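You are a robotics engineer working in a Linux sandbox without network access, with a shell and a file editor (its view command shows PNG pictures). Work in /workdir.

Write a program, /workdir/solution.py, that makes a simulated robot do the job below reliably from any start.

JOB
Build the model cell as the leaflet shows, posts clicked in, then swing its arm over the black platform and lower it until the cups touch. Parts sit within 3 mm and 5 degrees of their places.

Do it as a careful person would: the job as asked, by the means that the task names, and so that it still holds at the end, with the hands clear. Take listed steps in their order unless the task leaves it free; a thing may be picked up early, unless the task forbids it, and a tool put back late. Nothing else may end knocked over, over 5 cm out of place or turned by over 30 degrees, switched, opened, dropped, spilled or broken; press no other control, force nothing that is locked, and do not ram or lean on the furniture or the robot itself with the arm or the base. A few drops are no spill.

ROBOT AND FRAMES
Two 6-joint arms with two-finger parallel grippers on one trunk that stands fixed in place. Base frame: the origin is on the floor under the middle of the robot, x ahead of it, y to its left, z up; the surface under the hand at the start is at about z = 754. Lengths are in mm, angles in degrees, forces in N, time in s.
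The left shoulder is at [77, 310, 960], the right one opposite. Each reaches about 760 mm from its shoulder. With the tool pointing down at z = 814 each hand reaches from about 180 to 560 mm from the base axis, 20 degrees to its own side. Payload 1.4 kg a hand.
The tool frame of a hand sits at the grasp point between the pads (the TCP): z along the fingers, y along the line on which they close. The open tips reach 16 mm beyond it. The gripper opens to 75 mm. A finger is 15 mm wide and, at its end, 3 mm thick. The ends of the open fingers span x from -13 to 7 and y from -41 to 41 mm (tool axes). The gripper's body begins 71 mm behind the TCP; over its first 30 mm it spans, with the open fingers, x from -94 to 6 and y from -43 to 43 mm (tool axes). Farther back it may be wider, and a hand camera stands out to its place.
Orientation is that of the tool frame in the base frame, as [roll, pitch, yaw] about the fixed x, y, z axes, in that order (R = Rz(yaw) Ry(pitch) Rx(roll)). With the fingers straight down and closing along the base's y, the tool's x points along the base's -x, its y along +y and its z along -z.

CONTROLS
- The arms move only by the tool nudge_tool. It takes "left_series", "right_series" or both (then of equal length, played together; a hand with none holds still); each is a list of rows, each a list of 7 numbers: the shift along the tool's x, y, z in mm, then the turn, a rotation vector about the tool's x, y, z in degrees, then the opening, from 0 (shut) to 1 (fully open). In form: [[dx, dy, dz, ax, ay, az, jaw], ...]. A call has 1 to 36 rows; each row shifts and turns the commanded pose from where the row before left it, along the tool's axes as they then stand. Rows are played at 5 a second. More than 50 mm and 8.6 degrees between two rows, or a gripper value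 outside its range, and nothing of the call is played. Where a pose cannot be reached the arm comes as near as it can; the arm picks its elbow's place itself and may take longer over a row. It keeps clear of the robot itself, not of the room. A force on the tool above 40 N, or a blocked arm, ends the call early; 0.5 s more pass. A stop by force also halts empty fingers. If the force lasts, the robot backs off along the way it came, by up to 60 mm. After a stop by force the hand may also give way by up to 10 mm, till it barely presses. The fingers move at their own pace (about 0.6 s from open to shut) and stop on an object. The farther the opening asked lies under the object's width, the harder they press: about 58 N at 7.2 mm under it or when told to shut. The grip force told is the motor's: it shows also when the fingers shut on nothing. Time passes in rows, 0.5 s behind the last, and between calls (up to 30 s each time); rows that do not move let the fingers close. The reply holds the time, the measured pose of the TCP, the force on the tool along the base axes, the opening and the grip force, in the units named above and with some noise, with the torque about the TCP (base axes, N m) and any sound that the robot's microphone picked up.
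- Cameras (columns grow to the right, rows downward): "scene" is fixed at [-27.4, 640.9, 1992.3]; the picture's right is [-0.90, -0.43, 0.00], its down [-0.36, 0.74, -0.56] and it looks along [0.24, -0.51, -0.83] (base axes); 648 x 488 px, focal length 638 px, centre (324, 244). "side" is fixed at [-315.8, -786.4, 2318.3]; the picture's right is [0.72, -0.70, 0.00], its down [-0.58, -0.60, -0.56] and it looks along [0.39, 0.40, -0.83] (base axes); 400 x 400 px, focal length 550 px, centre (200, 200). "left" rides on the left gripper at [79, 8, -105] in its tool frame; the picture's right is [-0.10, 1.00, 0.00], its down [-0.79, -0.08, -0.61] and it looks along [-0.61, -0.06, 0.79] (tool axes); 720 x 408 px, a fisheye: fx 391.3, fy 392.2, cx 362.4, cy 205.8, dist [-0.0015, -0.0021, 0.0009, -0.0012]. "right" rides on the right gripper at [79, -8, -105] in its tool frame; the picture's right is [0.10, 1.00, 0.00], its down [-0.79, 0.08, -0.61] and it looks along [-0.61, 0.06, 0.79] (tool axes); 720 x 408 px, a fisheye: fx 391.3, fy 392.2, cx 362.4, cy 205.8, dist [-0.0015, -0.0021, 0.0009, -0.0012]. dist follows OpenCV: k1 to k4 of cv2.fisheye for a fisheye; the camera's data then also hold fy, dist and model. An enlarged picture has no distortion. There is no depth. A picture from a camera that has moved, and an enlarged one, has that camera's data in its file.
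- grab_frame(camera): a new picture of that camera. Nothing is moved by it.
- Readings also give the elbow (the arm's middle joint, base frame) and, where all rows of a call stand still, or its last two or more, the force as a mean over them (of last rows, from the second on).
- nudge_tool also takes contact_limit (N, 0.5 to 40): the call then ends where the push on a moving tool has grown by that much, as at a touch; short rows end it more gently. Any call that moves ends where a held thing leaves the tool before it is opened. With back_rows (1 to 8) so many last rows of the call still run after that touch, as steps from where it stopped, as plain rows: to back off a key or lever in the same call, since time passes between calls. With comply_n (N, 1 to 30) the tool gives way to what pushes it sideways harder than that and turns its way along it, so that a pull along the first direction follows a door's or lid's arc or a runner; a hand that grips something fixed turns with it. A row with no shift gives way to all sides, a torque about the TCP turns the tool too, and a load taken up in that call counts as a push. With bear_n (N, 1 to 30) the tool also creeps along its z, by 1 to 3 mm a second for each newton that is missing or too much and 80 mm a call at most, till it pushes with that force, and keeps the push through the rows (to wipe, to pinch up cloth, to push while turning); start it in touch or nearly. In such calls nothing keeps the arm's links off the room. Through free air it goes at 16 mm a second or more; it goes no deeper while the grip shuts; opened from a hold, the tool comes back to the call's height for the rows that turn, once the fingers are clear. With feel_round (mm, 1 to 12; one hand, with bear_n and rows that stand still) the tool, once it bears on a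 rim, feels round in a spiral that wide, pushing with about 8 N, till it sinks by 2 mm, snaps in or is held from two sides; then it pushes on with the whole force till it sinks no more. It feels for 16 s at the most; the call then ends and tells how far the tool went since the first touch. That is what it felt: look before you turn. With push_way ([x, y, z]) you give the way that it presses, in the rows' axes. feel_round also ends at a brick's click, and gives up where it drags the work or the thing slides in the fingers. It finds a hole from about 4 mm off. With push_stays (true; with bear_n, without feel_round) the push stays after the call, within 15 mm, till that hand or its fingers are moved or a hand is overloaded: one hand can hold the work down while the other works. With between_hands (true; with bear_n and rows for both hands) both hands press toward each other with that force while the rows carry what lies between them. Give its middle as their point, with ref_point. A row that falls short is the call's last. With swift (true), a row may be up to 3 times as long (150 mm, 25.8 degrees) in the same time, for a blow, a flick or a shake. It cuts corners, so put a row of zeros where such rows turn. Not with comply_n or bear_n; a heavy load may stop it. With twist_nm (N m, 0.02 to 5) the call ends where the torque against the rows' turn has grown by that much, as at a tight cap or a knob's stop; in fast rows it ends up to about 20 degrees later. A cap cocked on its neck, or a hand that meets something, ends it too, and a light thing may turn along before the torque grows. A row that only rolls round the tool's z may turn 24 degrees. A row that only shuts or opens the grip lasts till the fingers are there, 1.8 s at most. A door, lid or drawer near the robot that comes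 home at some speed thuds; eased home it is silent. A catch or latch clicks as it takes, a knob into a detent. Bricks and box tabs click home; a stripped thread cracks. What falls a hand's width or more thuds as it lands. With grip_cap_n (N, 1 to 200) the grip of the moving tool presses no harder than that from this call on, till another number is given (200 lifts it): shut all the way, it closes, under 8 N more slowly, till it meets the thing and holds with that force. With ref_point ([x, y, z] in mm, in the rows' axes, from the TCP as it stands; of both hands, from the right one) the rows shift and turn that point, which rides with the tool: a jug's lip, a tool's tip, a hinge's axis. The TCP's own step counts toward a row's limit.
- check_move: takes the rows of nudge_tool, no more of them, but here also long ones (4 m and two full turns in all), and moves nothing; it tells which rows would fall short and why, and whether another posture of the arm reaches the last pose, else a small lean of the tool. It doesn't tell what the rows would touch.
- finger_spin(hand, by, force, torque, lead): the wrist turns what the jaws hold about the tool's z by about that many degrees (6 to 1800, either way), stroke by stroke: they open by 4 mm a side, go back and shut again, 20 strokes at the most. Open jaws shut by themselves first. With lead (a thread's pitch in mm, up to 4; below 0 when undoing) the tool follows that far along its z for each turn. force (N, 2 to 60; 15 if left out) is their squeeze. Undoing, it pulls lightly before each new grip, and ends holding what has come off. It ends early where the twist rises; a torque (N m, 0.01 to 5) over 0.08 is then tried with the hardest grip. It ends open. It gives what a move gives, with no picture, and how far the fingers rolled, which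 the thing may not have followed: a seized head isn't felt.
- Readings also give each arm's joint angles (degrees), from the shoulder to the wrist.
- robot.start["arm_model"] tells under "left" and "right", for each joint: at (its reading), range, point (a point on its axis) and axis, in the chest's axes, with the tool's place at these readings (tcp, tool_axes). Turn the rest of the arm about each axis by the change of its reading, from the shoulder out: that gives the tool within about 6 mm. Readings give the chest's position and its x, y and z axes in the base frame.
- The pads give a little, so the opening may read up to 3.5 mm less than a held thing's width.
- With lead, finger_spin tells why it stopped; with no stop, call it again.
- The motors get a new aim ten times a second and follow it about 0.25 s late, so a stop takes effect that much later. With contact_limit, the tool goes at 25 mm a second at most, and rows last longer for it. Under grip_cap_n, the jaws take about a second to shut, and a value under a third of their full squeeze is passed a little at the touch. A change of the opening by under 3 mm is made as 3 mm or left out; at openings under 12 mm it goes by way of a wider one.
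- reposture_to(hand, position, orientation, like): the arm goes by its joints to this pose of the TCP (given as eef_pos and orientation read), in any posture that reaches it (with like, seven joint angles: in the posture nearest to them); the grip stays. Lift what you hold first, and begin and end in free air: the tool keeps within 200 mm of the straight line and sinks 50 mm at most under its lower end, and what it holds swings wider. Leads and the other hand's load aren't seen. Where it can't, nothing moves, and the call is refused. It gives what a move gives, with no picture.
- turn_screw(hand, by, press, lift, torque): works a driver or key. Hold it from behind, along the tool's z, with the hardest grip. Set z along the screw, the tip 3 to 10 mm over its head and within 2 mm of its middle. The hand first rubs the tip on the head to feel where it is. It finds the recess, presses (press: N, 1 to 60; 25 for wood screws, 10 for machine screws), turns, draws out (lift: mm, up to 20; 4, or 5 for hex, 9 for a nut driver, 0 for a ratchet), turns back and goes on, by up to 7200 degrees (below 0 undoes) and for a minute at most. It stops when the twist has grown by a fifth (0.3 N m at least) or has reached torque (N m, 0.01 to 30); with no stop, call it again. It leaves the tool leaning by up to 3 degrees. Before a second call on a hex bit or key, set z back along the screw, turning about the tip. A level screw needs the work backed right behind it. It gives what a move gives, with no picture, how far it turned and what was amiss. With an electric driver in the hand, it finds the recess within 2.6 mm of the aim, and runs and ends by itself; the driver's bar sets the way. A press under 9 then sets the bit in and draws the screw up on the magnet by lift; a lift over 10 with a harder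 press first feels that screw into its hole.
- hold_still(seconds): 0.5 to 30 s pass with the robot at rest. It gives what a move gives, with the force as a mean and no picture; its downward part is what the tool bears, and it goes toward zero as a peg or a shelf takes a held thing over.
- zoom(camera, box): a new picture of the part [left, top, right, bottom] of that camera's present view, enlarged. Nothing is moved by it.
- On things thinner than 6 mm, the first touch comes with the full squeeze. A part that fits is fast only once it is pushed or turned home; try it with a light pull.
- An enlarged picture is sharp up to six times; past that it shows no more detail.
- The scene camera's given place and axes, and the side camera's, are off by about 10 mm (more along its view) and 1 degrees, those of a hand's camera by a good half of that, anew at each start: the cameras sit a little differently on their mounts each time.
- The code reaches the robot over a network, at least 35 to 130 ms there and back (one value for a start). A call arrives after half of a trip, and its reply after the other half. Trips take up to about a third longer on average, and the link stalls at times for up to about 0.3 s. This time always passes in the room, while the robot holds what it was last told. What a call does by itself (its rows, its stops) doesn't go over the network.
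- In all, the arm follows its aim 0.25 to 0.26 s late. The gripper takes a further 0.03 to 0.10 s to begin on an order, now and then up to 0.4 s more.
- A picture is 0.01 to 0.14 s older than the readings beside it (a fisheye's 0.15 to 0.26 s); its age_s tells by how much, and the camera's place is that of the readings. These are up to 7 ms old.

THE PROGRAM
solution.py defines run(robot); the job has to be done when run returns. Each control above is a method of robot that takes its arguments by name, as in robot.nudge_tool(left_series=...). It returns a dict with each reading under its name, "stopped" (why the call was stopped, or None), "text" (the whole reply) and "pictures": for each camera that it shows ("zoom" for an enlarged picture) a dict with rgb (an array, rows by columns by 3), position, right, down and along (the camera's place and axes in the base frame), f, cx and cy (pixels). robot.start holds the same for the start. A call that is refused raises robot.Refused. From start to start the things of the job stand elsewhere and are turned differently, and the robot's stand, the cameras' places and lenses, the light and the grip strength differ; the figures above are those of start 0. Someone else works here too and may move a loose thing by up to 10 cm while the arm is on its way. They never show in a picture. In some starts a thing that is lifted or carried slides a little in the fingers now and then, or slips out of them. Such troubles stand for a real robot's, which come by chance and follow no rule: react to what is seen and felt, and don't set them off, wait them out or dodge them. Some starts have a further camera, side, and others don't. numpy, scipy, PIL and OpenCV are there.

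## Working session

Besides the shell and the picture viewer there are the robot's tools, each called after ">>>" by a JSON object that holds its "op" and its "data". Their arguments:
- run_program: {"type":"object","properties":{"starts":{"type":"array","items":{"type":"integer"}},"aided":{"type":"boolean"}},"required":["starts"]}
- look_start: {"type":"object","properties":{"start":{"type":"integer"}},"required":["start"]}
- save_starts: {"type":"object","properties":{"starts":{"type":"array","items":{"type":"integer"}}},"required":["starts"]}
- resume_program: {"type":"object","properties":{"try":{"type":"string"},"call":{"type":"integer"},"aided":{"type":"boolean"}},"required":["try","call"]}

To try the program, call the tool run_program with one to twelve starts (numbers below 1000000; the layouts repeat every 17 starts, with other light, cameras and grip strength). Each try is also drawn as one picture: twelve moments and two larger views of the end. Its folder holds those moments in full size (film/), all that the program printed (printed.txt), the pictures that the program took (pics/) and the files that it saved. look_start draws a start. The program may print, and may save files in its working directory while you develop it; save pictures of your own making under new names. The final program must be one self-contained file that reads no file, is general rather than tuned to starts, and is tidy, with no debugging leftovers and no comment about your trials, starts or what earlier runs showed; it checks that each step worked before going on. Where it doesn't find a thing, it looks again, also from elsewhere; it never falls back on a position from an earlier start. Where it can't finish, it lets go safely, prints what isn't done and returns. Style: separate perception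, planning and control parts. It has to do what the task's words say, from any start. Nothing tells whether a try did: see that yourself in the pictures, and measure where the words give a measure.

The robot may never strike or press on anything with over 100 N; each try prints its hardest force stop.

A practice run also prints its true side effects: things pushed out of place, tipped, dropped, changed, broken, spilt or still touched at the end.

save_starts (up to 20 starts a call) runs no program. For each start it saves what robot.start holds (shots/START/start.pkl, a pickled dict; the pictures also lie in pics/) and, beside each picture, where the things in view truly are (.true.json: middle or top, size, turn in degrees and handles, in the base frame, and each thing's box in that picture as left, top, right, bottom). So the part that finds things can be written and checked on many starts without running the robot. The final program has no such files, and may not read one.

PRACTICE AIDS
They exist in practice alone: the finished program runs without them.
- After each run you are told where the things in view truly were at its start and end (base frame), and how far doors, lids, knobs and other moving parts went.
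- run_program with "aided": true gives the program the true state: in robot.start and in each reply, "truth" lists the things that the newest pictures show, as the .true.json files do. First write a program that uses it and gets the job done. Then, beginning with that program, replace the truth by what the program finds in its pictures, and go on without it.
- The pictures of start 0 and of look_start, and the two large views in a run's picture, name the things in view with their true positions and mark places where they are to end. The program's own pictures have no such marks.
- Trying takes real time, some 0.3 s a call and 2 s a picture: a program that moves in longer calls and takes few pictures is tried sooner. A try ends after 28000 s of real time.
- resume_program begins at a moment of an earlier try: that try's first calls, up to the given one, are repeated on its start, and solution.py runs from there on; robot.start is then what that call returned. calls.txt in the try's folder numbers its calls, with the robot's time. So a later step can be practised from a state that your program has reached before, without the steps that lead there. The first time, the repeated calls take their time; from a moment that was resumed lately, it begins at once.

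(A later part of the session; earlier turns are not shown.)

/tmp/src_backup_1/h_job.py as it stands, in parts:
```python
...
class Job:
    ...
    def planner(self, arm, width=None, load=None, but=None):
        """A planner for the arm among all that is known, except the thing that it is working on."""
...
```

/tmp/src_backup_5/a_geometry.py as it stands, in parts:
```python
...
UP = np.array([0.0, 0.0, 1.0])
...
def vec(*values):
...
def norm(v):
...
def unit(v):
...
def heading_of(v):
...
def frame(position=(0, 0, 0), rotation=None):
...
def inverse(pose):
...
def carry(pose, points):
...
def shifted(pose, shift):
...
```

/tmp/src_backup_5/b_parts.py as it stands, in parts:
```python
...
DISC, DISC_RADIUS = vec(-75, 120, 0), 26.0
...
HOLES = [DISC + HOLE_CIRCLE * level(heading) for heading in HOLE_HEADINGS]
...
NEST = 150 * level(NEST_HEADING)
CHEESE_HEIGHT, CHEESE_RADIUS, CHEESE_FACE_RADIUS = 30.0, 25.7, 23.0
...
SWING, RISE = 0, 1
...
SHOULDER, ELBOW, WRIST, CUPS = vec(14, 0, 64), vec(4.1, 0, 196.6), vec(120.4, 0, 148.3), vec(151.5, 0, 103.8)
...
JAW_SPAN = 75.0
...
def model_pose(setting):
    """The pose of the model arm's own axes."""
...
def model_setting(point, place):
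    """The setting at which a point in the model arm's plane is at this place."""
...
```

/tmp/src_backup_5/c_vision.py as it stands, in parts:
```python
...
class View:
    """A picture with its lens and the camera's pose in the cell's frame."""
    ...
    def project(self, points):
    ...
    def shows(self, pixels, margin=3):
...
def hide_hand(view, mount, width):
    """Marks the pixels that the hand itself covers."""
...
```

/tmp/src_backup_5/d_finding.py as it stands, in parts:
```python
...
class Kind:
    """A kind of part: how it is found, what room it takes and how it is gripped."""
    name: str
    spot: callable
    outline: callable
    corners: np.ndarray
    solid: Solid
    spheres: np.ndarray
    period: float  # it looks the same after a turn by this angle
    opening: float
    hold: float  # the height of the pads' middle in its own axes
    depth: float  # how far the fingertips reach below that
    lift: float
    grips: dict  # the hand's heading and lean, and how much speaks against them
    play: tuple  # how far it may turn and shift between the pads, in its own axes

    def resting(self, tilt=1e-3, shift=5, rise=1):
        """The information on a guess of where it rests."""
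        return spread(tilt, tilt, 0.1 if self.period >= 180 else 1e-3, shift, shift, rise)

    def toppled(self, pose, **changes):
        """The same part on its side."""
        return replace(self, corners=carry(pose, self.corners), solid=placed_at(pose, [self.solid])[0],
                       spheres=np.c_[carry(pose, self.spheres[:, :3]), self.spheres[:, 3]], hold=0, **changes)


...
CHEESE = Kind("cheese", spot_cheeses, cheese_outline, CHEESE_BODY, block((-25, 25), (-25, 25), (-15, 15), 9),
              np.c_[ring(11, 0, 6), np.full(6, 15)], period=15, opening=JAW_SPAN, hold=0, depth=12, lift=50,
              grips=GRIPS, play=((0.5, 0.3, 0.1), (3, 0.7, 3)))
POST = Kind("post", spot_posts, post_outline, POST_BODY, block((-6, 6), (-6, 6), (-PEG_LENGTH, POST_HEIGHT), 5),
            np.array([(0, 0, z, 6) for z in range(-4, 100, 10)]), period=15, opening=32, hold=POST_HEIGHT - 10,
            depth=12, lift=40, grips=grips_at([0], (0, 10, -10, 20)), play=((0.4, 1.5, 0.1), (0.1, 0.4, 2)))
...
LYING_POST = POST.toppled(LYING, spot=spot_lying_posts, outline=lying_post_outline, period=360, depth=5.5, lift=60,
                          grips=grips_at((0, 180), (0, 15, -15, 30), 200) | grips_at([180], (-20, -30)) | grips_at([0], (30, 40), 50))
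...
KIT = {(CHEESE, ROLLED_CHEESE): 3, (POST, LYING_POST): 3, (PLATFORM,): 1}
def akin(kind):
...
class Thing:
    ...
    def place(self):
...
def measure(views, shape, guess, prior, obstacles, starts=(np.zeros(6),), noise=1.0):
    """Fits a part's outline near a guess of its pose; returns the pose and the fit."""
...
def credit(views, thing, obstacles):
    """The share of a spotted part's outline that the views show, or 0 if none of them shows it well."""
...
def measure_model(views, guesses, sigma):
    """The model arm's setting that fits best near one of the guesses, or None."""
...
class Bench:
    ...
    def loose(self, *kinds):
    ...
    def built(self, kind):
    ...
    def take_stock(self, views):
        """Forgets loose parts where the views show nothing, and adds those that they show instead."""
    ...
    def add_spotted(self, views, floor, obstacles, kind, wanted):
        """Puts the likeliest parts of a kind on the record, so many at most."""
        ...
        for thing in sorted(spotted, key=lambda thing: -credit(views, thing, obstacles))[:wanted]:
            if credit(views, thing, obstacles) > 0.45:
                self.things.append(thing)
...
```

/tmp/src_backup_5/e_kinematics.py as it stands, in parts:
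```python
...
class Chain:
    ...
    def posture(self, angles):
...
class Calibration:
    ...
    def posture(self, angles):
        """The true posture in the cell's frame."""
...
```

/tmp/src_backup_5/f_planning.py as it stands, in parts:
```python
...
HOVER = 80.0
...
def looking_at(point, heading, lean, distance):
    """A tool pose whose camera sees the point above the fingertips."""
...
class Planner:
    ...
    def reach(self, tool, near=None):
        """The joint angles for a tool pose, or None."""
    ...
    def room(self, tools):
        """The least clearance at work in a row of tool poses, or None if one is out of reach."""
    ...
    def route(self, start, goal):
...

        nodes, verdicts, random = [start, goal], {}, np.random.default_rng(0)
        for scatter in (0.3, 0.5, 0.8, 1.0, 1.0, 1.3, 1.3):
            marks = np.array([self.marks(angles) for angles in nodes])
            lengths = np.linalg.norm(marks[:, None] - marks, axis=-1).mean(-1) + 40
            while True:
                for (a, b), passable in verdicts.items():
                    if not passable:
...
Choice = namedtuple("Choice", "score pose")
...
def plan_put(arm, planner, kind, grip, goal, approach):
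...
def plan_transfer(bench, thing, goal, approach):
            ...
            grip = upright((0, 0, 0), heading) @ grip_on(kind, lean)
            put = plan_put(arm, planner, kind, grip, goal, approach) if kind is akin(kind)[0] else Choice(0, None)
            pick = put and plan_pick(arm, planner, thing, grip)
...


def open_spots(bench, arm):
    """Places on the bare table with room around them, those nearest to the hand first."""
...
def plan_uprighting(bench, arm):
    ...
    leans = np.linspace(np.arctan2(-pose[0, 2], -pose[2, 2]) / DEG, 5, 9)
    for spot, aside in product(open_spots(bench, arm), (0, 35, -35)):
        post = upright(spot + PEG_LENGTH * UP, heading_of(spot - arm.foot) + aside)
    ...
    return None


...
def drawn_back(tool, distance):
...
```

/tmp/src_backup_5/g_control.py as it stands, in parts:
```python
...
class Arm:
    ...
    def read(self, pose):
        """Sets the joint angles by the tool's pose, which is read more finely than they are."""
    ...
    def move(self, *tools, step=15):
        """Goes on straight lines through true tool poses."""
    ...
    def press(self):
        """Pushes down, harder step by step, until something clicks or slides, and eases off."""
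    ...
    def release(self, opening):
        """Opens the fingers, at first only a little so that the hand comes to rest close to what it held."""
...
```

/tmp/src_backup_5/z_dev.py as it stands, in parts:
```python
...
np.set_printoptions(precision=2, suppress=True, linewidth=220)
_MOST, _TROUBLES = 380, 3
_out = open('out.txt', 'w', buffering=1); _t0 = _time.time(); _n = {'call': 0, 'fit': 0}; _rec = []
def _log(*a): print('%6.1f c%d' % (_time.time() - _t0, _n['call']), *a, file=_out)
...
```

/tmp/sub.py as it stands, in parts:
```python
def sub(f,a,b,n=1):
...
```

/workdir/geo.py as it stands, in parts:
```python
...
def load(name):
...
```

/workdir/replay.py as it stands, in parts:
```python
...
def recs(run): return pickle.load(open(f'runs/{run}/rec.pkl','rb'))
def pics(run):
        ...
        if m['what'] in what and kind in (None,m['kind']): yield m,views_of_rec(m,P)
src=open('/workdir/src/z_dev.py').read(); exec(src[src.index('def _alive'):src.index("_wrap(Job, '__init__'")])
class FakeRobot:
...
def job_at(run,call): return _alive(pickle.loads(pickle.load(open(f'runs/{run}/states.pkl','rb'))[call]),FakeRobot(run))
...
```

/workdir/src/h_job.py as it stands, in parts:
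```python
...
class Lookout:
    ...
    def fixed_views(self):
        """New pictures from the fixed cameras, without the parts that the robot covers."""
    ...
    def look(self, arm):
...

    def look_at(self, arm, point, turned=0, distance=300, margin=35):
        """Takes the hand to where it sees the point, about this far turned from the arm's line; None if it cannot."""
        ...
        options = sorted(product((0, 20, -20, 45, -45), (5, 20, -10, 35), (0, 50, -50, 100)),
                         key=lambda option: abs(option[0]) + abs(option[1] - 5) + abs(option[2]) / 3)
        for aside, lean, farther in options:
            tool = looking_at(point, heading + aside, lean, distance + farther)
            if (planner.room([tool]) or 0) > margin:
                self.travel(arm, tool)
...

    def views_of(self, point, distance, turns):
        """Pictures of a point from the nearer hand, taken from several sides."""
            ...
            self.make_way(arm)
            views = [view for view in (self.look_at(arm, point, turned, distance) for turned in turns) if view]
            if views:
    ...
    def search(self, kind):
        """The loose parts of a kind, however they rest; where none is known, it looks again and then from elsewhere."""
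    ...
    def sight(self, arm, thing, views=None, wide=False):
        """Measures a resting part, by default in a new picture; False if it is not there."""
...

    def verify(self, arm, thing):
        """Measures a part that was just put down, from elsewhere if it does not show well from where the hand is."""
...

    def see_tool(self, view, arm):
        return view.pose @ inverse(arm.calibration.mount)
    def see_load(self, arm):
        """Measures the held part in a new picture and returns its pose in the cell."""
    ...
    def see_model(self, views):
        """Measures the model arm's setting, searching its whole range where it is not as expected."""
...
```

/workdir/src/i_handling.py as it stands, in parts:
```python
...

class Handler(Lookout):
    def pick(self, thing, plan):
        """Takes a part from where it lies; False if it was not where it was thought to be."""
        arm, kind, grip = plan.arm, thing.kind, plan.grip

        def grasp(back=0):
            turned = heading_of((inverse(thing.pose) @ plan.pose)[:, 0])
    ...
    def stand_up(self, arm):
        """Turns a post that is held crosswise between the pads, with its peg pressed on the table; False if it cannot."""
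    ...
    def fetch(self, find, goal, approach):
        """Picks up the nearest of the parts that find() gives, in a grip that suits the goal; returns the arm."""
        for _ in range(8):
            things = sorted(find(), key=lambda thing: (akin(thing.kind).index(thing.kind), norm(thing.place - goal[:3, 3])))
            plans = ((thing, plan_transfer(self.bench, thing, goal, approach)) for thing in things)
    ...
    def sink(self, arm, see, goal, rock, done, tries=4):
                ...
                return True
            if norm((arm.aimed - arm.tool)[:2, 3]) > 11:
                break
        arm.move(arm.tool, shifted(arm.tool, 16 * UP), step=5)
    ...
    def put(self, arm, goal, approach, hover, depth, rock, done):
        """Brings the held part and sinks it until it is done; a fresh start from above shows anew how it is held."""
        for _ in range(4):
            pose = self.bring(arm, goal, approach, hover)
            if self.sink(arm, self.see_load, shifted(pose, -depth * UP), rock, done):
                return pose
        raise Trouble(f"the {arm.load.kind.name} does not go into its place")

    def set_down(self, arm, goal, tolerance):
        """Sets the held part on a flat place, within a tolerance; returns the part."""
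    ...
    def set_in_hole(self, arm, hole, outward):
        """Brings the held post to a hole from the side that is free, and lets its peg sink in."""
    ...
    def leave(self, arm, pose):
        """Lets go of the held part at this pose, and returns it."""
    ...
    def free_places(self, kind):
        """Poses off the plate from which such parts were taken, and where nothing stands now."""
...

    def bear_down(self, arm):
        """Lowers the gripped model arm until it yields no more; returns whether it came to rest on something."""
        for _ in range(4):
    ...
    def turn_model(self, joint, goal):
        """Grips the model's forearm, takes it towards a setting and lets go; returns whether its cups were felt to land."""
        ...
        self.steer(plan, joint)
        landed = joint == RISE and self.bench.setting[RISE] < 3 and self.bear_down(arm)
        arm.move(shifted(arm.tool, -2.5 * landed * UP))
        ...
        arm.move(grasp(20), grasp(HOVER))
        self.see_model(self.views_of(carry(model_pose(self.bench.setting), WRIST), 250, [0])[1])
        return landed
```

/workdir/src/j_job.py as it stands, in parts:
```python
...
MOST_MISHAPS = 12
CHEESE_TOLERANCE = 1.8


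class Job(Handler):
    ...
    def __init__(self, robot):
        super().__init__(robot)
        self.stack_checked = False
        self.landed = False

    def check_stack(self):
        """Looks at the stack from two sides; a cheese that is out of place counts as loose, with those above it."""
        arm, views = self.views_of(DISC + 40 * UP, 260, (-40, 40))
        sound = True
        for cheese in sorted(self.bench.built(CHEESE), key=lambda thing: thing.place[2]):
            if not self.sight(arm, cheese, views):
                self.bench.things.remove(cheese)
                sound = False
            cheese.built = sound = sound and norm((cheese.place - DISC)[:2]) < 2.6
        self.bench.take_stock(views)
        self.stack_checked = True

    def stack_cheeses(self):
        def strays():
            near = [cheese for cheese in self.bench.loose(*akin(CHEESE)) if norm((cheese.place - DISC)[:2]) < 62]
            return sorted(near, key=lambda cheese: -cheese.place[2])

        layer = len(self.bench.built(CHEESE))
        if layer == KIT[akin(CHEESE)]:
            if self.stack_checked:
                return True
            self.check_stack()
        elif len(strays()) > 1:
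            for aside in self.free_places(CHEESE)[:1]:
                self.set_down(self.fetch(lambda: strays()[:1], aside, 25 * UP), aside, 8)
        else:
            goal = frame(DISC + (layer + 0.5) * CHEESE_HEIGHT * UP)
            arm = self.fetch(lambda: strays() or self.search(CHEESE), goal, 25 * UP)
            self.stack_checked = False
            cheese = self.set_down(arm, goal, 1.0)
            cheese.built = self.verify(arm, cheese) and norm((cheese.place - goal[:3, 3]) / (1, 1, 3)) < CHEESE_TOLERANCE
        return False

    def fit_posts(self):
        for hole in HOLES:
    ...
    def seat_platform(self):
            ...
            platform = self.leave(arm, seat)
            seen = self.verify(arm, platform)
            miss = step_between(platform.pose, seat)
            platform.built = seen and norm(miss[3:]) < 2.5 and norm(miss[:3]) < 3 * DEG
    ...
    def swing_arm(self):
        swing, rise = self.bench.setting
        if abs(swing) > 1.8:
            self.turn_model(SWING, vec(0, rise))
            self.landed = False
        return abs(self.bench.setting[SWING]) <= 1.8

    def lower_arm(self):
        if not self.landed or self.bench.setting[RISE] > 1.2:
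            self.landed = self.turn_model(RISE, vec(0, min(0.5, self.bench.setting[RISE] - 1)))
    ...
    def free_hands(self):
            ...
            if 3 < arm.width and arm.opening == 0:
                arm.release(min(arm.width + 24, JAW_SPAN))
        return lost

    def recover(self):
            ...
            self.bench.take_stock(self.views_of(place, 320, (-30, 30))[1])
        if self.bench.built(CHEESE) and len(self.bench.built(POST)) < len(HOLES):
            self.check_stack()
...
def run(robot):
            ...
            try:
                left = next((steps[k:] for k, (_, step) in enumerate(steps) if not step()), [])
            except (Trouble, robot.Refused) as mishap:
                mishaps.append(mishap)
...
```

```bash
cd /workdir && python3 - <<'E'
from sub import sub
s=open('src/j_job.py').read()
a=s.index('    def check_stack(self)'); b=s.index('    def fit_posts(self')
new='''    def check_stack(self):
        """Counts the cheeses on the disc from two sides; one that is out of place is loose, with those above it."""
        arm, views = self.views_of(DISC + 45 * UP, 260, (-40, 40), lean=20)
        stack = [Thing(CHEESE, layer) for layer in LAYERS]
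        others = [thing for thing in self.bench.things if thing.kind is not CHEESE or norm((thing.place - DISC)[:2]) > 20]
        self.bench.things = others + stack
        while stack and not (self.sight(arm, stack[-1], views) and abs(stack[-1].place[2] - LAYERS[len(stack) - 1][2, 3]) < 8):
            self.bench.things.remove(stack.pop())
        sound = True
        for cheese in stack:
            self.sight(arm, cheese, views)
            cheese.built = sound = sound and norm((cheese.place - DISC)[:2]) < 2.3
        self.bench.take_stock(views)

    def stack_cheeses(self):
        def strays():
            near = [cheese for cheese in self.bench.loose(*akin(CHEESE)) if norm((cheese.place - DISC)[:2]) < 62]
            return sorted(near, key=lambda cheese: -cheese.place[2])

        missing = LAYERS[len(self.bench.built(CHEESE)):]
        if missing and len(strays()) > 1:
            for aside in self.free_places(CHEESE)[:1]:
                self.set_down(self.fetch(lambda: strays()[:1], aside, 25 * UP), aside, 8)
        elif missing:
            arm = self.fetch(lambda: strays() or self.search(CHEESE), missing[0], 25 * UP)
            cheese = self.set_down(arm, missing[0], 1.0)
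            cheese.built = self.sight(arm, cheese) and norm((cheese.place - missing[0][:3, 3]) / (1, 1, 3)) < 1.8
            if len(missing) == 1 or not cheese.built:
                self.check_stack()
        return not missing

'''
open('src/j_job.py','w').write(s[:a]+new+s[b:])
sub('j_job.py','CHEESE_TOLERANCE = 1.8\n','LAYERS = [frame(DISC + (layer + 0.5) * CHEESE_HEIGHT * UP) for layer in range(KIT[akin(CHEESE)])]\n')
sub('j_job.py','        self.stack_checked = False\n','')
sub('j_job.py','if self.bench.built(CHEESE) and len(self.bench.built(POST)) < len(HOLES):','if len(self.bench.built(POST)) < len(HOLES):')
sub('j_job.py','''                arm.release(min(arm.width + 24, JAW_SPAN))
''','''                arm.release(min(arm.width + 24, JAW_SPAN))
                arm.move(drawn_back(arm.tool, 60))
''')
sub('j_job.py','''                left = next((steps[k:] for k, (_, step) in enumerate(steps) if not step()), [])
''','''                left = list(steps)
                while left and left[0][1]():
                    left.pop(0)
''')
# the platform is the only user of verify
s=open('src/h_job.py').read()
a=s.index('    def verify(self'); b=s.index('    def see_tool(self')
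open('src/h_job.py','w').write(s[:a]+s[b:])
sub('j_job.py','''            seen = self.verify(arm, platform)
''','''            seen = self.sight(arm, platform)
            if not seen:
                arm, views = self.views_of(NEST, 260, (-40, 40))
                seen = self.sight(arm, platform, views)
''')
sub('h_job.py','def look_at(self, arm, point, turned=0, distance=300, margin=35):','def look_at(self, arm, point, turned=0, distance=300, lean=5):')
sub('h_job.py','abs(option[1] - 5)','abs(option[1] - lean)')
sub('h_job.py','''        for aside, lean, farther in options:
            tool = looking_at(point, heading + aside, lean, distance + farther)
            if (planner.room([tool]) or 0) > margin:''','''        for aside, leaning, farther in options:
            tool = looking_at(point, heading + aside, leaning, distance + farther)
            if (planner.room([tool]) or 0) > 35:''')
sub('h_job.py','def views_of(self, point, distance, turns):','def views_of(self, point, distance, turns, lean=5):')
sub('h_job.py','self.look_at(arm, point, turned, distance) for turned in turns','self.look_at(arm, point, turned, distance, lean) for turned in turns')
sub('i_handling.py','''        for _ in range(4):
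            before = arm.tool
            arm.move(shifted(arm.aimed, -5 * UP), step=2)
            if before[2, 3] - arm.tool[2, 3] < 1.2:
''','''        free = norm(arm.force)
        for _ in range(4):
            before = arm.tool
            arm.move(shifted(arm.aimed, -4 * UP), step=2)
            if before[2, 3] - arm.tool[2, 3] < 1 or norm(arm.force) > free + 7:
''')
sub('i_handling.py','until it yields no more;','until it yields no more or pushes back;')
sub('i_handling.py','''            if norm((arm.aimed - arm.tool)[:2, 3]) > 11:
''','''            if norm((arm.aimed - arm.tool)[:2, 3]) > 11 or seen[2, 3] - goal[2, 3] > 20:
''')
sub('f_planning.py','product(open_spots(bench, arm), (0, 35, -35))','product(open_spots(bench, arm), (0, 30, -30, 60, -60, 90, -90, 120, -120))')
sub('f_planning.py','''        nodes, verdicts, random = [start, goal], {}, np.random.default_rng(0)
''','''        nodes, verdicts, random = [start, goal], {}, np.random.default_rng(0)
        for end in (start, goal):
            tool = self.calibration.posture(end).tool
            ways_out = (self.reach(away, end) for away in (drawn_back(tool, HOVER), shifted(tool, HOVER * UP)))
            nodes += [angles for angles in ways_out if angles is not None]
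''')
E
cat > e9.py <<'E'

def experiment(job):
    def truth():
        T = _n.get('truth') or []; T = T['things'] if isinstance(T, dict) else T
        return [t['now'] for n in ('model arm turret', 'model arm') for t in T if t['name'] == n]
    def steer(self, plan, joint):
        arm, bench = plan.arm, self.bench
        pose, command = model_pose(bench.setting), bench.setting
        grip, held = inverse(pose) @ arm.aimed, carry(inverse(arm.tool) @ pose, plan.point) * (1, 0, 1)
        bench.setting = model_setting(plan.point, carry(arm.tool, held))
        way = np.sign(plan.end - command)[joint]
        def probe():
            hand = bench.setting
            view = self.look(arm)
            seen = model_setting(plan.point, carry(self.see_tool(view, arm), held))
            _log('PROBE hand', hand, 'tool', seen, 'model', measure_model([view], [hand], 3), 'true', truth())
        probe()
        for _ in range(20):
            left = plan.end - bench.setting
            if left[joint] * way < 0.2 or norm(command - bench.setting) > 25:
                break
            step = np.clip(0.7 * left, -12, 12)
            step[joint] = way * max(way * step[joint], 0.7)
            arm.move(*(model_pose(s) @ grip for s in np.linspace(command, command + step, 6)[1:]))
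            command = command + step
            bench.setting = model_setting(plan.point, carry(arm.tool, held))
            if abs(left[joint]) < 25: probe()
    Handler.steer = steer
    job.swing_arm(); _log('PROBE after', job.bench.setting, truth())
    job.lower_arm(); _log('PROBE after', job.bench.setting, truth())
E
./exp.sh e9.py 029_start19 205; sed -n 203,207p runs/029_start19/calls.txt | cut -c1-100
```

```text
  2330  13608 149725 solution.py
203 389.3 s nudge_tool
204 391.0 s nudge_tool
205 391.1 s grab_frame
206 404.2 s nudge_tool
207 404.2 s grab_frame
```

>>> {"op": "resume_program", "data": {"try": "029_start19", "call": 205, "aided": true}}

```text
start 19: the program ran to its end; ended at 494 s after 70 calls; force stops 0; side effects: cell arm is still touched; picture: runs/030_start19/film.png
truly, at the start (base frame, mm): model platform middle [299.0, -464.0, 749.0], turned -131.0 degrees; model cheese middle [571.0, 146.0, 755.0], turned -88.0 degrees; model cheese middle [326.0, 213.0, 755.0], turned 40.0 degrees; model cheese middle [236.0, 265.0, 755.0], turned -63.0 degrees; magazine post middle [490.0, 218.0, 808.0], turned -90.0 degrees; magazine post middle [490.0, 170.0, 808.0], turned -90.0 degrees; magazine post middle [490.0, 122.0, 808.0], turned -90.0 degrees; model arm middle [458.0, -146.0, 907.0], turned to 35.0 degrees (shut -6.0, open 40.0); model arm turret middle [446.0, -115.0, 803.0], turned to 70.0 degrees (shut -25.0, open 85.0); model cell leaflet middle [709.0, -128.0, 873.0], turned -103.0 degrees
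truly, at the end (base frame, mm): model platform middle [353.0, -243.0, 763.0], turned -128.0 degrees; model cheese middle [370.0, -5.0, 799.0], turned -29.0 degrees; model cheese middle [371.0, -5.0, 769.0], turned 130.0 degrees; model cheese middle [371.0, -5.0, 829.0], turned -3.0 degrees; magazine post middle [353.0, -34.0, 809.0], turned -15.0 degrees; magazine post middle [353.0, 24.0, 809.0], turned -45.0 degrees; magazine post middle [403.0, -5.0, 809.0], turned -164.0 degrees; model arm middle [401.0, -184.0, 884.0], turned to -0.1 degrees (shut -6.0, open 40.0); model arm turret middle [454.0, -122.0, 803.0], turned to 1.4 degrees (shut -25.0, open 85.0); model cell leaflet middle [709.0, -128.0, 873.0], turned -103.0 degrees
truly, parts that move: model arm turns from -6 (shut) to 40 (open) degrees: 35 at the start, -0.1 to 35.8 on the way, -0.1 at the end; model arm turret turns from -25 (shut) to 85 (open) degrees: 70 at the start, 0.9 to 70.9 on the way, 1.4 at the end
c275 the right arm did not get through its move
CRASH Halted('the right arm did not get through its move')
```

```bash
cd /workdir && python3 lg.py 030_start19 205 280 a | grep -E "PROBE|TROUBLE|^27[0-9] play" | cut -c1-250
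```

```text
211 PROBE hand [69.24 34.88] tool [70.54 34.59] model [70.82 35.15] true [70.9, 35.0]
217 PROBE hand [9.59 34.6] tool [10.4 34.93] model [10.74 35.51] true [11.1, 35.2]
219 PROBE hand [2.81 34.63] tool [3.34 34.94] model None true [4.1, 35.2]
221 PROBE hand [1.25 34.76] tool [1.83 34.94] model [2.24 35.48] true [2.5, 35.3]
223 PROBE hand [0.01 35.21] tool [0.66 35.48] model [1.09 36.03] true [1.4, 35.8]
229 PROBE after [1.43 35.93] [1.3, 35.8]
235 PROBE hand [1.63 37.5] tool [2.34 37.69] model [2.3 36.44] true [3.2, 35.8]
239 PROBE hand [-0.37 4.49] tool [-0.25 4.8] model None true [0.9, 2.8]
241 PROBE hand [-0.14 1.74] tool [0.74 1.8] model None true [1.3, 0.1]
243 PROBE hand [0.3 1.31] tool [0.93 1.54] model None true [1.4, -0.1]
245 PROBE hand [0.32 1.2] tool [0.83 1.59] model None true [1.3, -0.1]
247 PROBE hand [0.66 1.28] tool [1.02 1.65] model None true [1.5, -0.1]
249 PROBE hand [0.42 1.33] tool [0.84 1.53] model None true [1.3, -0.1]
251 PROBE hand [0.6 1.26] tool [0.93 1.63] model None true [1.4, -0.1]
253 PROBE hand [0.63 1.27] tool [1 1.62] model None true [1.4, -0.1]
255 PROBE hand [0.53 1.23] tool [0.9 1.61] model None true [1.3, -0.1]
257 PROBE hand [0.6 1.12] tool [0.91 1.57] model None true [1.3, -0.1]
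259 PROBE hand [0.41 1.12] tool [0.78 1.58] model None true [1.2, -0.1]
261 PROBE hand [0.45 1.03] tool [0.82 1.6] model None true [1.2, -0.1]
263 PROBE hand [0.53 0.98] tool [0.81 1.56] model None true [1.2, -0.1]
265 PROBE hand [0.64 0.97] tool [0.92 1.39] model None true [1.2, -0.1]
267 PROBE hand [0.61 0.97] tool [0.91 1.18] model None true [1.1, -0.1]
269 PROBE hand [0.68 0.9] tool [0.96 1.21] model None true [1.1, -0.1]
270 play r 5 p[-79.8 -105 98.5] h47 l79 err [13.6 -4.5 22.5] r6.1 F [-1 -2 5] w 18.9
271 PROBE hand [0.75 0.84] tool [1.15 1.05] model None true [1.1, -0.1]
272 play r 5 p[-79.5 -104.9 97.9] h46 l80 err [14.8 -5 23.6] r6.9 F [-1 -3 7] w 18.9
273 PROBE hand [0.83 0.62] tool [1.06 0.94] model None true [1.1, -0.1]
274 play r 3 p[-79.2 -104.9 97.3] h46 l80 err [15.1 -5 27.1] r7.4 F [-3 -4 10] w 18.9
275 play r 2 p[-78.6 -105.4 98.9] h46 l80 err [0 0 0] r0.0 F [1 -1 -0] w 18.9 right hand out of reach, approached as far as the arm can: row 2 (row 2: joint 4 at its end (1 is at the shoulder); short by 6
275 TROUBLE Halted the right arm did not get through its move
    job.lower_arm(); _log('PROBE after', job.bench.setting, truth())
```

```bash
cd /workdir && python3 - <<'E'
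from sub import sub
s=open('src/i_handling.py').read()
a=s.index('    def steer(self'); b=s.index('    def bear_down(self')
new='''    def steer(self, plan, joint):
        """Turns the gripped model arm to the plan's end or onto something; the command leads by what its friction takes."""
        arm, bench = plan.arm, self.bench
        pose, command = model_pose(bench.setting), bench.setting
        grip, held = inverse(pose) @ arm.aimed, carry(inverse(arm.tool) @ pose, plan.point) * (1, 0, 1)
        way, moved = np.sign(plan.end - command)[joint], np.inf

        def felt():
            return model_setting(plan.point, carry(arm.tool, held)) + (self.misjudged, 0)

        bench.setting = felt()
        for _ in range(20):
            left = plan.end - bench.setting
            touching = joint == RISE and bench.setting[RISE] < 3 and moved < 0.2
            if left[joint] * way < 0.2 or touching or norm(command - bench.setting) > 20:
                break
            step = np.clip(0.7 * left, -12, 12)
            step[joint] = way * max(way * step[joint], 0.7)
            arm.move(*(model_pose(s) @ grip for s in np.linspace(command, command + step, 6)[1:]))
            command, moved = command + step, abs(felt() - bench.setting)[joint]
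            bench.setting = felt()

'''
open('src/i_handling.py','w').write(s[:a]+new+s[b:])
sub('i_handling.py','''        self.see_model(self.views_of(carry(model_pose(self.bench.setting), WRIST), 250, [0])[1])
''','''        felt = self.bench.setting[SWING] - self.misjudged
        self.see_model(self.views_of(carry(model_pose(self.bench.setting), WRIST), 250, [0])[1])
        self.misjudged = np.clip(self.bench.setting[SWING] - felt, -3, 3)
''')
sub('i_handling.py','''class Handler(Lookout):
''','''class Handler(Lookout):
    def __init__(self, robot):
        super().__init__(robot)
        self.misjudged = 0.0  # how much more the model arm's swing was seen to be than the hand on it told

''')
sub('j_job.py','''        if abs(swing) > 1.8:
            self.turn_model(SWING, vec(0, rise))
            self.landed = False
        return abs(self.bench.setting[SWING]) <= 1.8
''','''        if abs(swing) > 2.5:
            self.landed = False
            self.turn_model(SWING, vec(0, rise))
            return False
        return True
''')
sub('j_job.py','self.bench.setting[RISE] > 1.2','self.bench.setting[RISE] > 1.5')
sub('i_handling.py','self.bench.setting[RISE] < 3 and self.bear_down(arm)','self.bench.setting[RISE] < 3.5 and self.bear_down(arm)')
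E
cat > t55.py <<'E'
# lying-post spotting on recorded views
from replay import *
import lib
run='029_start25'; P=pics(run); R={m['call']:m for m in recs(run) if m['what']=='plate'}
_c=lib.credit
def cr(views,thing,ob):
    r=_c(views,thing,ob)
    if thing.kind is LYING_POST and r>0.3:
        fits=[measure([v],thing.kind.outline,thing.pose,thing.kind.resting(),ob)[1] for v in views if v.shows(v.project(thing.middle))]
        out[(tuple(thing.place[:2].round()),round(heading_of(thing.pose[:,0])))]='%.2f '%r+' '.join('%d/%d/%.2f'%f[2:] for f in fits)
    return r
lib.credit=cr
for calls in ((162,164),(173,),(175,),(179,),(183,),(187,),(199,),(218,220),(276,278)):
    job=job_at(run,calls[-1]); job.bench.things=[t for t in job.bench.things if t.kind is not LYING_POST]; job.bench.mistaken=[]
    vs=[]
    for c in calls:
        if c not in R: continue
        v=View(load(P[c])); v.pose=R[c]['pose']; hide_hand(v,job.arms[0].calibration.mount,30); vs.append(v)
    out={}; job.bench.take_stock(vs); print(calls,[(int(k[0][0]),int(k[0][1]),k[1],v) for k,v in out.items()])
E
python3 t55.py
```

```text
(162, 164) [(-37, 293, -24, '0.90 72/72/1.00 90/108/0.89'), (55, 252, 156, '0.94 73/76/0.40 99/107/0.99')]
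(173,) []
(175,) []
(179,) []
(183,) []
(187,) []
(199,) [(-23, 293, -30, '0.99 92/93/1.00'), (64, 243, 150, '0.66 66/100/0.18')]
(218, 220) [(-107, 261, -30, '0.91 157/172/0.89'), (-20, 211, 150, '0.81 139/172/0.06'), (-156, -154, 90, '0.32 14/172/0.06 78/116/0.49')]
(276, 278) [(-119, 265, -30, '0.89 153/172/0.92 138/154/1.00'), (-32, 215, 150, '0.79 135/172/0.19 121/154/0.06')]
```

```bash
cd /workdir && python3 lg.py 029_start25 171 176 p | cut -c1-150; sed -n 172,177p runs/029_start25/calls.txt; ls runs/029_start25/pics | grep -c png; grep -c grab runs/029_start25/calls.txt; ls runs/029_start25/pics | grep png | sed -n '60,70p' | tr '\n' ' '
```

```text
171 stock [(pl, -31, -332), (ly, 55, 252)] t0.1
171 plan lying_post [55 252 -8] None t0.8
173 stock [(pl, -31, -332), (ly, 59, 279)] t12.4
173 plan lying_post [59 279 -8] None t0.7
175 stock [(pl, -31, -332), (ly, -37, -196)] t8.1
175 plan lying_post [-37 -196 -8] (112, right, 30, 0) t0.3
175 route 2 clear 83..61 q [13 17 123 11 95 12] t0.1
176 play r 13 p[-65.2 -195.8 77.6] h0 l30 err [-0.1 0 -2.1] r0.4 F [0 0 1] w 32.0
172 332.4 s grab_frame
173 332.5 s grab_frame
174 337.6 s grab_frame
175 337.6 s grab_frame
176 345.5 s nudge_tool
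177 345.6 s grab_frame
120
116
190_left.png 192_left.png 194_left.png 197_left.png 199_side.png 200_scene.png 201_side.png 202_scene.png 203_side.png 204_scene.png 206_right.png 
```

```bash
cd /workdir && cat >> t55.py <<'E'
print('fixed')
for c in (171,173,175,179,183,187,223):
    job=job_at(run,c); job.bench.things=[t for t in job.bench.things if t.kind is not LYING_POST]
    job.bench.mistaken=job.bench.mistaken[:-1] if c not in (171,223) else []
    job.robot.queue=[c-1,c]; out={}; job.bench.take_stock(job.fixed_views()); print(c,[(int(k[0][0]),int(k[0][1]),k[1],v) for k,v in out.items()])
E
sed -i 's/^for calls in ((162.*/for calls in ():/' t55.py; python3 t55.py
```

```text
fixed
171 [(59, 279, 174, '0.84 61/64/0.95 56/75/0.10'), (63, -196, 180, '0.57 128/172/0.25 67/172/0.17'), (-37, -196, 0, '0.60 134/172/0.37 72/172/0.36')]
173 [(59, 279, 174, '0.81 61/64/0.95 64/91/0.80'), (63, -196, 180, '0.56 128/172/0.19 64/172/0.17'), (-37, -196, 0, '0.59 134/172/0.37 70/172/0.36')]
175 [(59, 279, 174, '0.80 61/64/0.95 60/88/0.82'), (63, -196, 180, '0.56 128/172/0.25 66/172/0.17'), (-37, -196, 0, '0.59 133/172/0.37 71/172/0.36')]
179 [(-161, -196, 0, '0.56 128/172/0.06 64/172/0.06'), (-61, -196, 180, '0.55 133/172/0.39 55/172/0.36'), (-9, -205, 174, '0.54 125/172/0.39 62/172/0.42'), (-109, -195, -6, '0.56 130/172/0.37 64/172/0.36')]
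183 [(63, -196, 180, '0.56 128/172/0.22 64/172/0.17')]
187 [(-162, -196, 0, '0.56 128/172/0.06 64/172/0.06'), (66, -196, 180, '0.57 127/172/0.19 69/170/0.38')]
223 [(70, -196, 180, '0.56 127/172/0.08 65/172/0.06'), (-30, -196, 0, '0.56 135/172/0.37 59/172/0.42'), (-154, -196, 0, '0.53 84/105/0.85 64/172/0.19'), (-114, -196, 0, '0.60 130/146/0.56 60/172/0.36'), (-14, -196, 180, '0.53 119/172/0.39 64/172/0.40')]
```

```bash
cd /workdir && python3 - <<'E'
from sub import sub
sub('d_finding.py','''            if credit(views, thing, obstacles) > 0.45:''','''            if credit(views, thing, obstacles) > (0.65 if kind.fallen else 0.45):''')
sub('d_finding.py','''    play: tuple  # how far it may turn and shift between the pads, in its own axes
''','''    play: tuple  # how far it may turn and shift between the pads, in its own axes
    fallen: bool = False
''')
sub('d_finding.py','''hold=0, **changes)''','''hold=0, fallen=True, **changes)''')
sub('f_planning.py','''put = plan_put(arm, planner, kind, grip, goal, approach) if kind is akin(kind)[0] else Choice(0, None)''','''put = Choice(0, None) if kind.fallen else plan_put(arm, planner, kind, grip, goal, approach)''')
sub('i_handling.py','(akin(thing.kind).index(thing.kind), norm(','(thing.kind.fallen, norm(')
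sub('z_dev.py','_MOST, _TROUBLES = 380, 3','_MOST, _TROUBLES = 460, 5')
E
cat > e8.py <<'E'

def experiment(job):
    job.misjudged = 0.0
    arm = job.arms[0]
    _log('stood', job.stand_up(arm))
    job.see_load(arm)
    hole = HOLES[2]
    arm.clicked = False
    job.set_in_hole(arm, hole, unit(hole - DISC))
    arm.press()
    job.leave(arm, frame(hole))
E
./exp.sh e8.py 029_start25 231
```

```text
  2324  13529 151702 solution.py
```

>>> {"op": "resume_program", "data": {"try": "029_start25", "call": 231, "aided": true}}

```text
start 25: the program ran to its end; ended at 546 s after 19 calls; force stops 0; side effects: none; picture: runs/031_start25/film.png
truly, at the start (base frame, mm): model platform middle [462.0, -355.0, 749.0], turned 40.0 degrees; model cheese middle [335.0, 272.0, 755.0], turned -42.0 degrees; model cheese middle [459.0, 315.0, 755.0], turned -61.0 degrees; model cheese middle [640.0, 230.0, 755.0], turned 53.0 degrees; magazine post middle [540.0, 318.0, 808.0], turned -90.0 degrees; magazine post middle [540.0, 270.0, 808.0], turned -90.0 degrees; magazine post middle [540.0, 222.0, 808.0], turned -90.0 degrees; model arm middle [508.0, -46.0, 907.0], turned to 35.0 degrees (shut -6.0, open 40.0); model arm turret middle [496.0, -15.0, 803.0], turned to 70.0 degrees (shut -25.0, open 85.0)
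truly, at the end (base frame, mm): model platform middle [462.0, -355.0, 749.0], turned 40.0 degrees; model cheese middle [419.0, 95.0, 769.0], turned 33.0 degrees; model cheese middle [419.0, 90.0, 799.0], turned -69.0 degrees; model cheese middle [389.0, 46.0, 769.0], turned 129.0 degrees; magazine post middle [326.0, 255.0, 746.0], turned 148.0 degrees; magazine post middle [403.0, 124.0, 809.0], turned -150.0 degrees; magazine post middle [453.0, 95.0, 809.0], turned -179.0 degrees; model arm middle [508.0, -46.0, 907.0], turned to 35.0 degrees (shut -6.0, open 40.0); model arm turret middle [496.0, -15.0, 803.0], turned to 70.0 degrees (shut -25.0, open 85.0); model cell leaflet middle [745.0, -177.0, 873.0], turned -73.0 degrees
truly, parts that move: model arm turns from -6 (shut) to 40 (open) degrees: 35 at the start, 35 to 35 on the way, 35 at the end; model arm turret turns from -25 (shut) to 85 (open) degrees: 70 at the start, 70 to 70 on the way, 70 at the end
```

```bash
cd /workdir && python3 lg.py 031_start25 231 260 a | cut -c1-200
```

```text
231 route 3 clear 49..25 q [-19 47 94 79 40 46] t0.5
232 play l 24 p[-110.7 278.6 134] h80 l-60 err [1.2 -0.1 1] r0.6 F [-1 -1 -0] w 10.8
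233 play l 6 p[-112.3 278.3 109] h80 l-60 err [-0.4 -0.4 1] r0.3 F [0 0 -0] w 10.8
234 play l 29 p[-127 273.1 97.6] h80 l6 err [0.1 -1.3 -0.7] r0.3 F [1 0 0] w 10.8
235 play l 1 p[-127 272.9 97.8] h80 l6 err [0 -0.2 0.2] r0.1 F [-1 1 -0] w 10.8
236 play l 5 p[-126.7 272.9 136.6] h80 l6 err [0.3 0.1 -1.2] r0.3 F [1 1 -1] w 10.8
236 stood True
237 plate None
237 held post [-134.7 277.2 22] t [4.1 -2.1] d [0.2 0 0 0.4 0.3 4.1] 0.26/9 0.24/8 *0.00/0 TRUE [-122 316 45] -85.0
237 route 4 clear 26..16 q [32 32 80 67 94 96] t1.3
238 play l 16 p[-130.6 65.6 152.3] h59 l0 err [-31.5 -12.1 6.7] r7.5 F [-4 -2 1] w 10.8
239 play l 0 p[-130.6 65.6 152.2] h59 l0 err [-31.5 -12.1 6.6] r7.5 F [-4 -3 1] w 10.8
240 held post [-149.1 60.2 38.3] t [7.6 1.6] d [0 0 0 -0.2 0.1 -0.2] 0.29/10 0.29/10 *0.00/0 TRUE [-118 98 56] -110.0
241 play l 9 p[-64.6 104.9 133.3] h61 l9 err [26.1 14.9 0.8] r5.6 F [-1 1 0] w 10.8
242 play l 3 p[-67.3 101.7 127.6] h61 l10 err [29.4 15.1 -4.6] r6.2 F [0 0 -1] w 10.8
243 held post [-55 106.9 11.7] t [-5.9 -2.3] d [-0.2 0.1 0 0.3 -0.4 -1.1] 0.87/13 *0.00/0 TRUE [-42 120 1] -179.0
244 play l 13 p[-71.9 94.6 117] h60 l7 err [36.3 12.7 -1.6] r7.7 F [0 -1 1] w 10.8
245 held post [-62.7 99.1 2.9] t [-4.7 -2.5] d [2.2 -1.2 0.1 2 4.2 2] 0.38/12 *0.00/0 TRUE [-42 120 1] -179.0
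246 play l 6 p[-64.1 106 108] h59 l9 err [18.8 1 12.1] r4.1 F [-5 -2 5] w 10.8
247 play l 3 p[-64.2 105.7 108.6] h59 l9 err [7.6 10.9 0.5] r2.5 F [-3 -2 2] w 10.8
248 play l 0 p[-67.1 107.4 108.9] h59 l9 err [4.6 12.6 0.7] r2.6 F [-4 -2 2] w 18.4
249 play l 0 p[-41.8 105.8 110.8] h60 l11 err [30.1 11.2 3.4] r6.3 F [-2 0 0] w 32.4
250 play l 4 p[-15.9 117.3 149] h60 l16 err [26 11.7 -1.4] r5.7 F [0 -1 -0] w 32.4
250 end
```

```bash
cd /workdir && ls runs/031_start25 | grep fit | tr '\n' ' '; ls runs/031_start25/film
```

```text
fit_237.jpg fit_240.jpg fit_243.jpg fit_245.jpg 00_0s.png
01_23s.png
02_73s.png
03_93s.png
04_126s.png
05_159s.png
06_202s.png
07_241s.png
08_309s.png
09_364s.png
10_487s.png
11_546s.png
```

```bash
cd /workdir && python3 crop.py 031_start25 120 0 600 330 0.5 2 237 240 243 245
```

```text
(no output)
```

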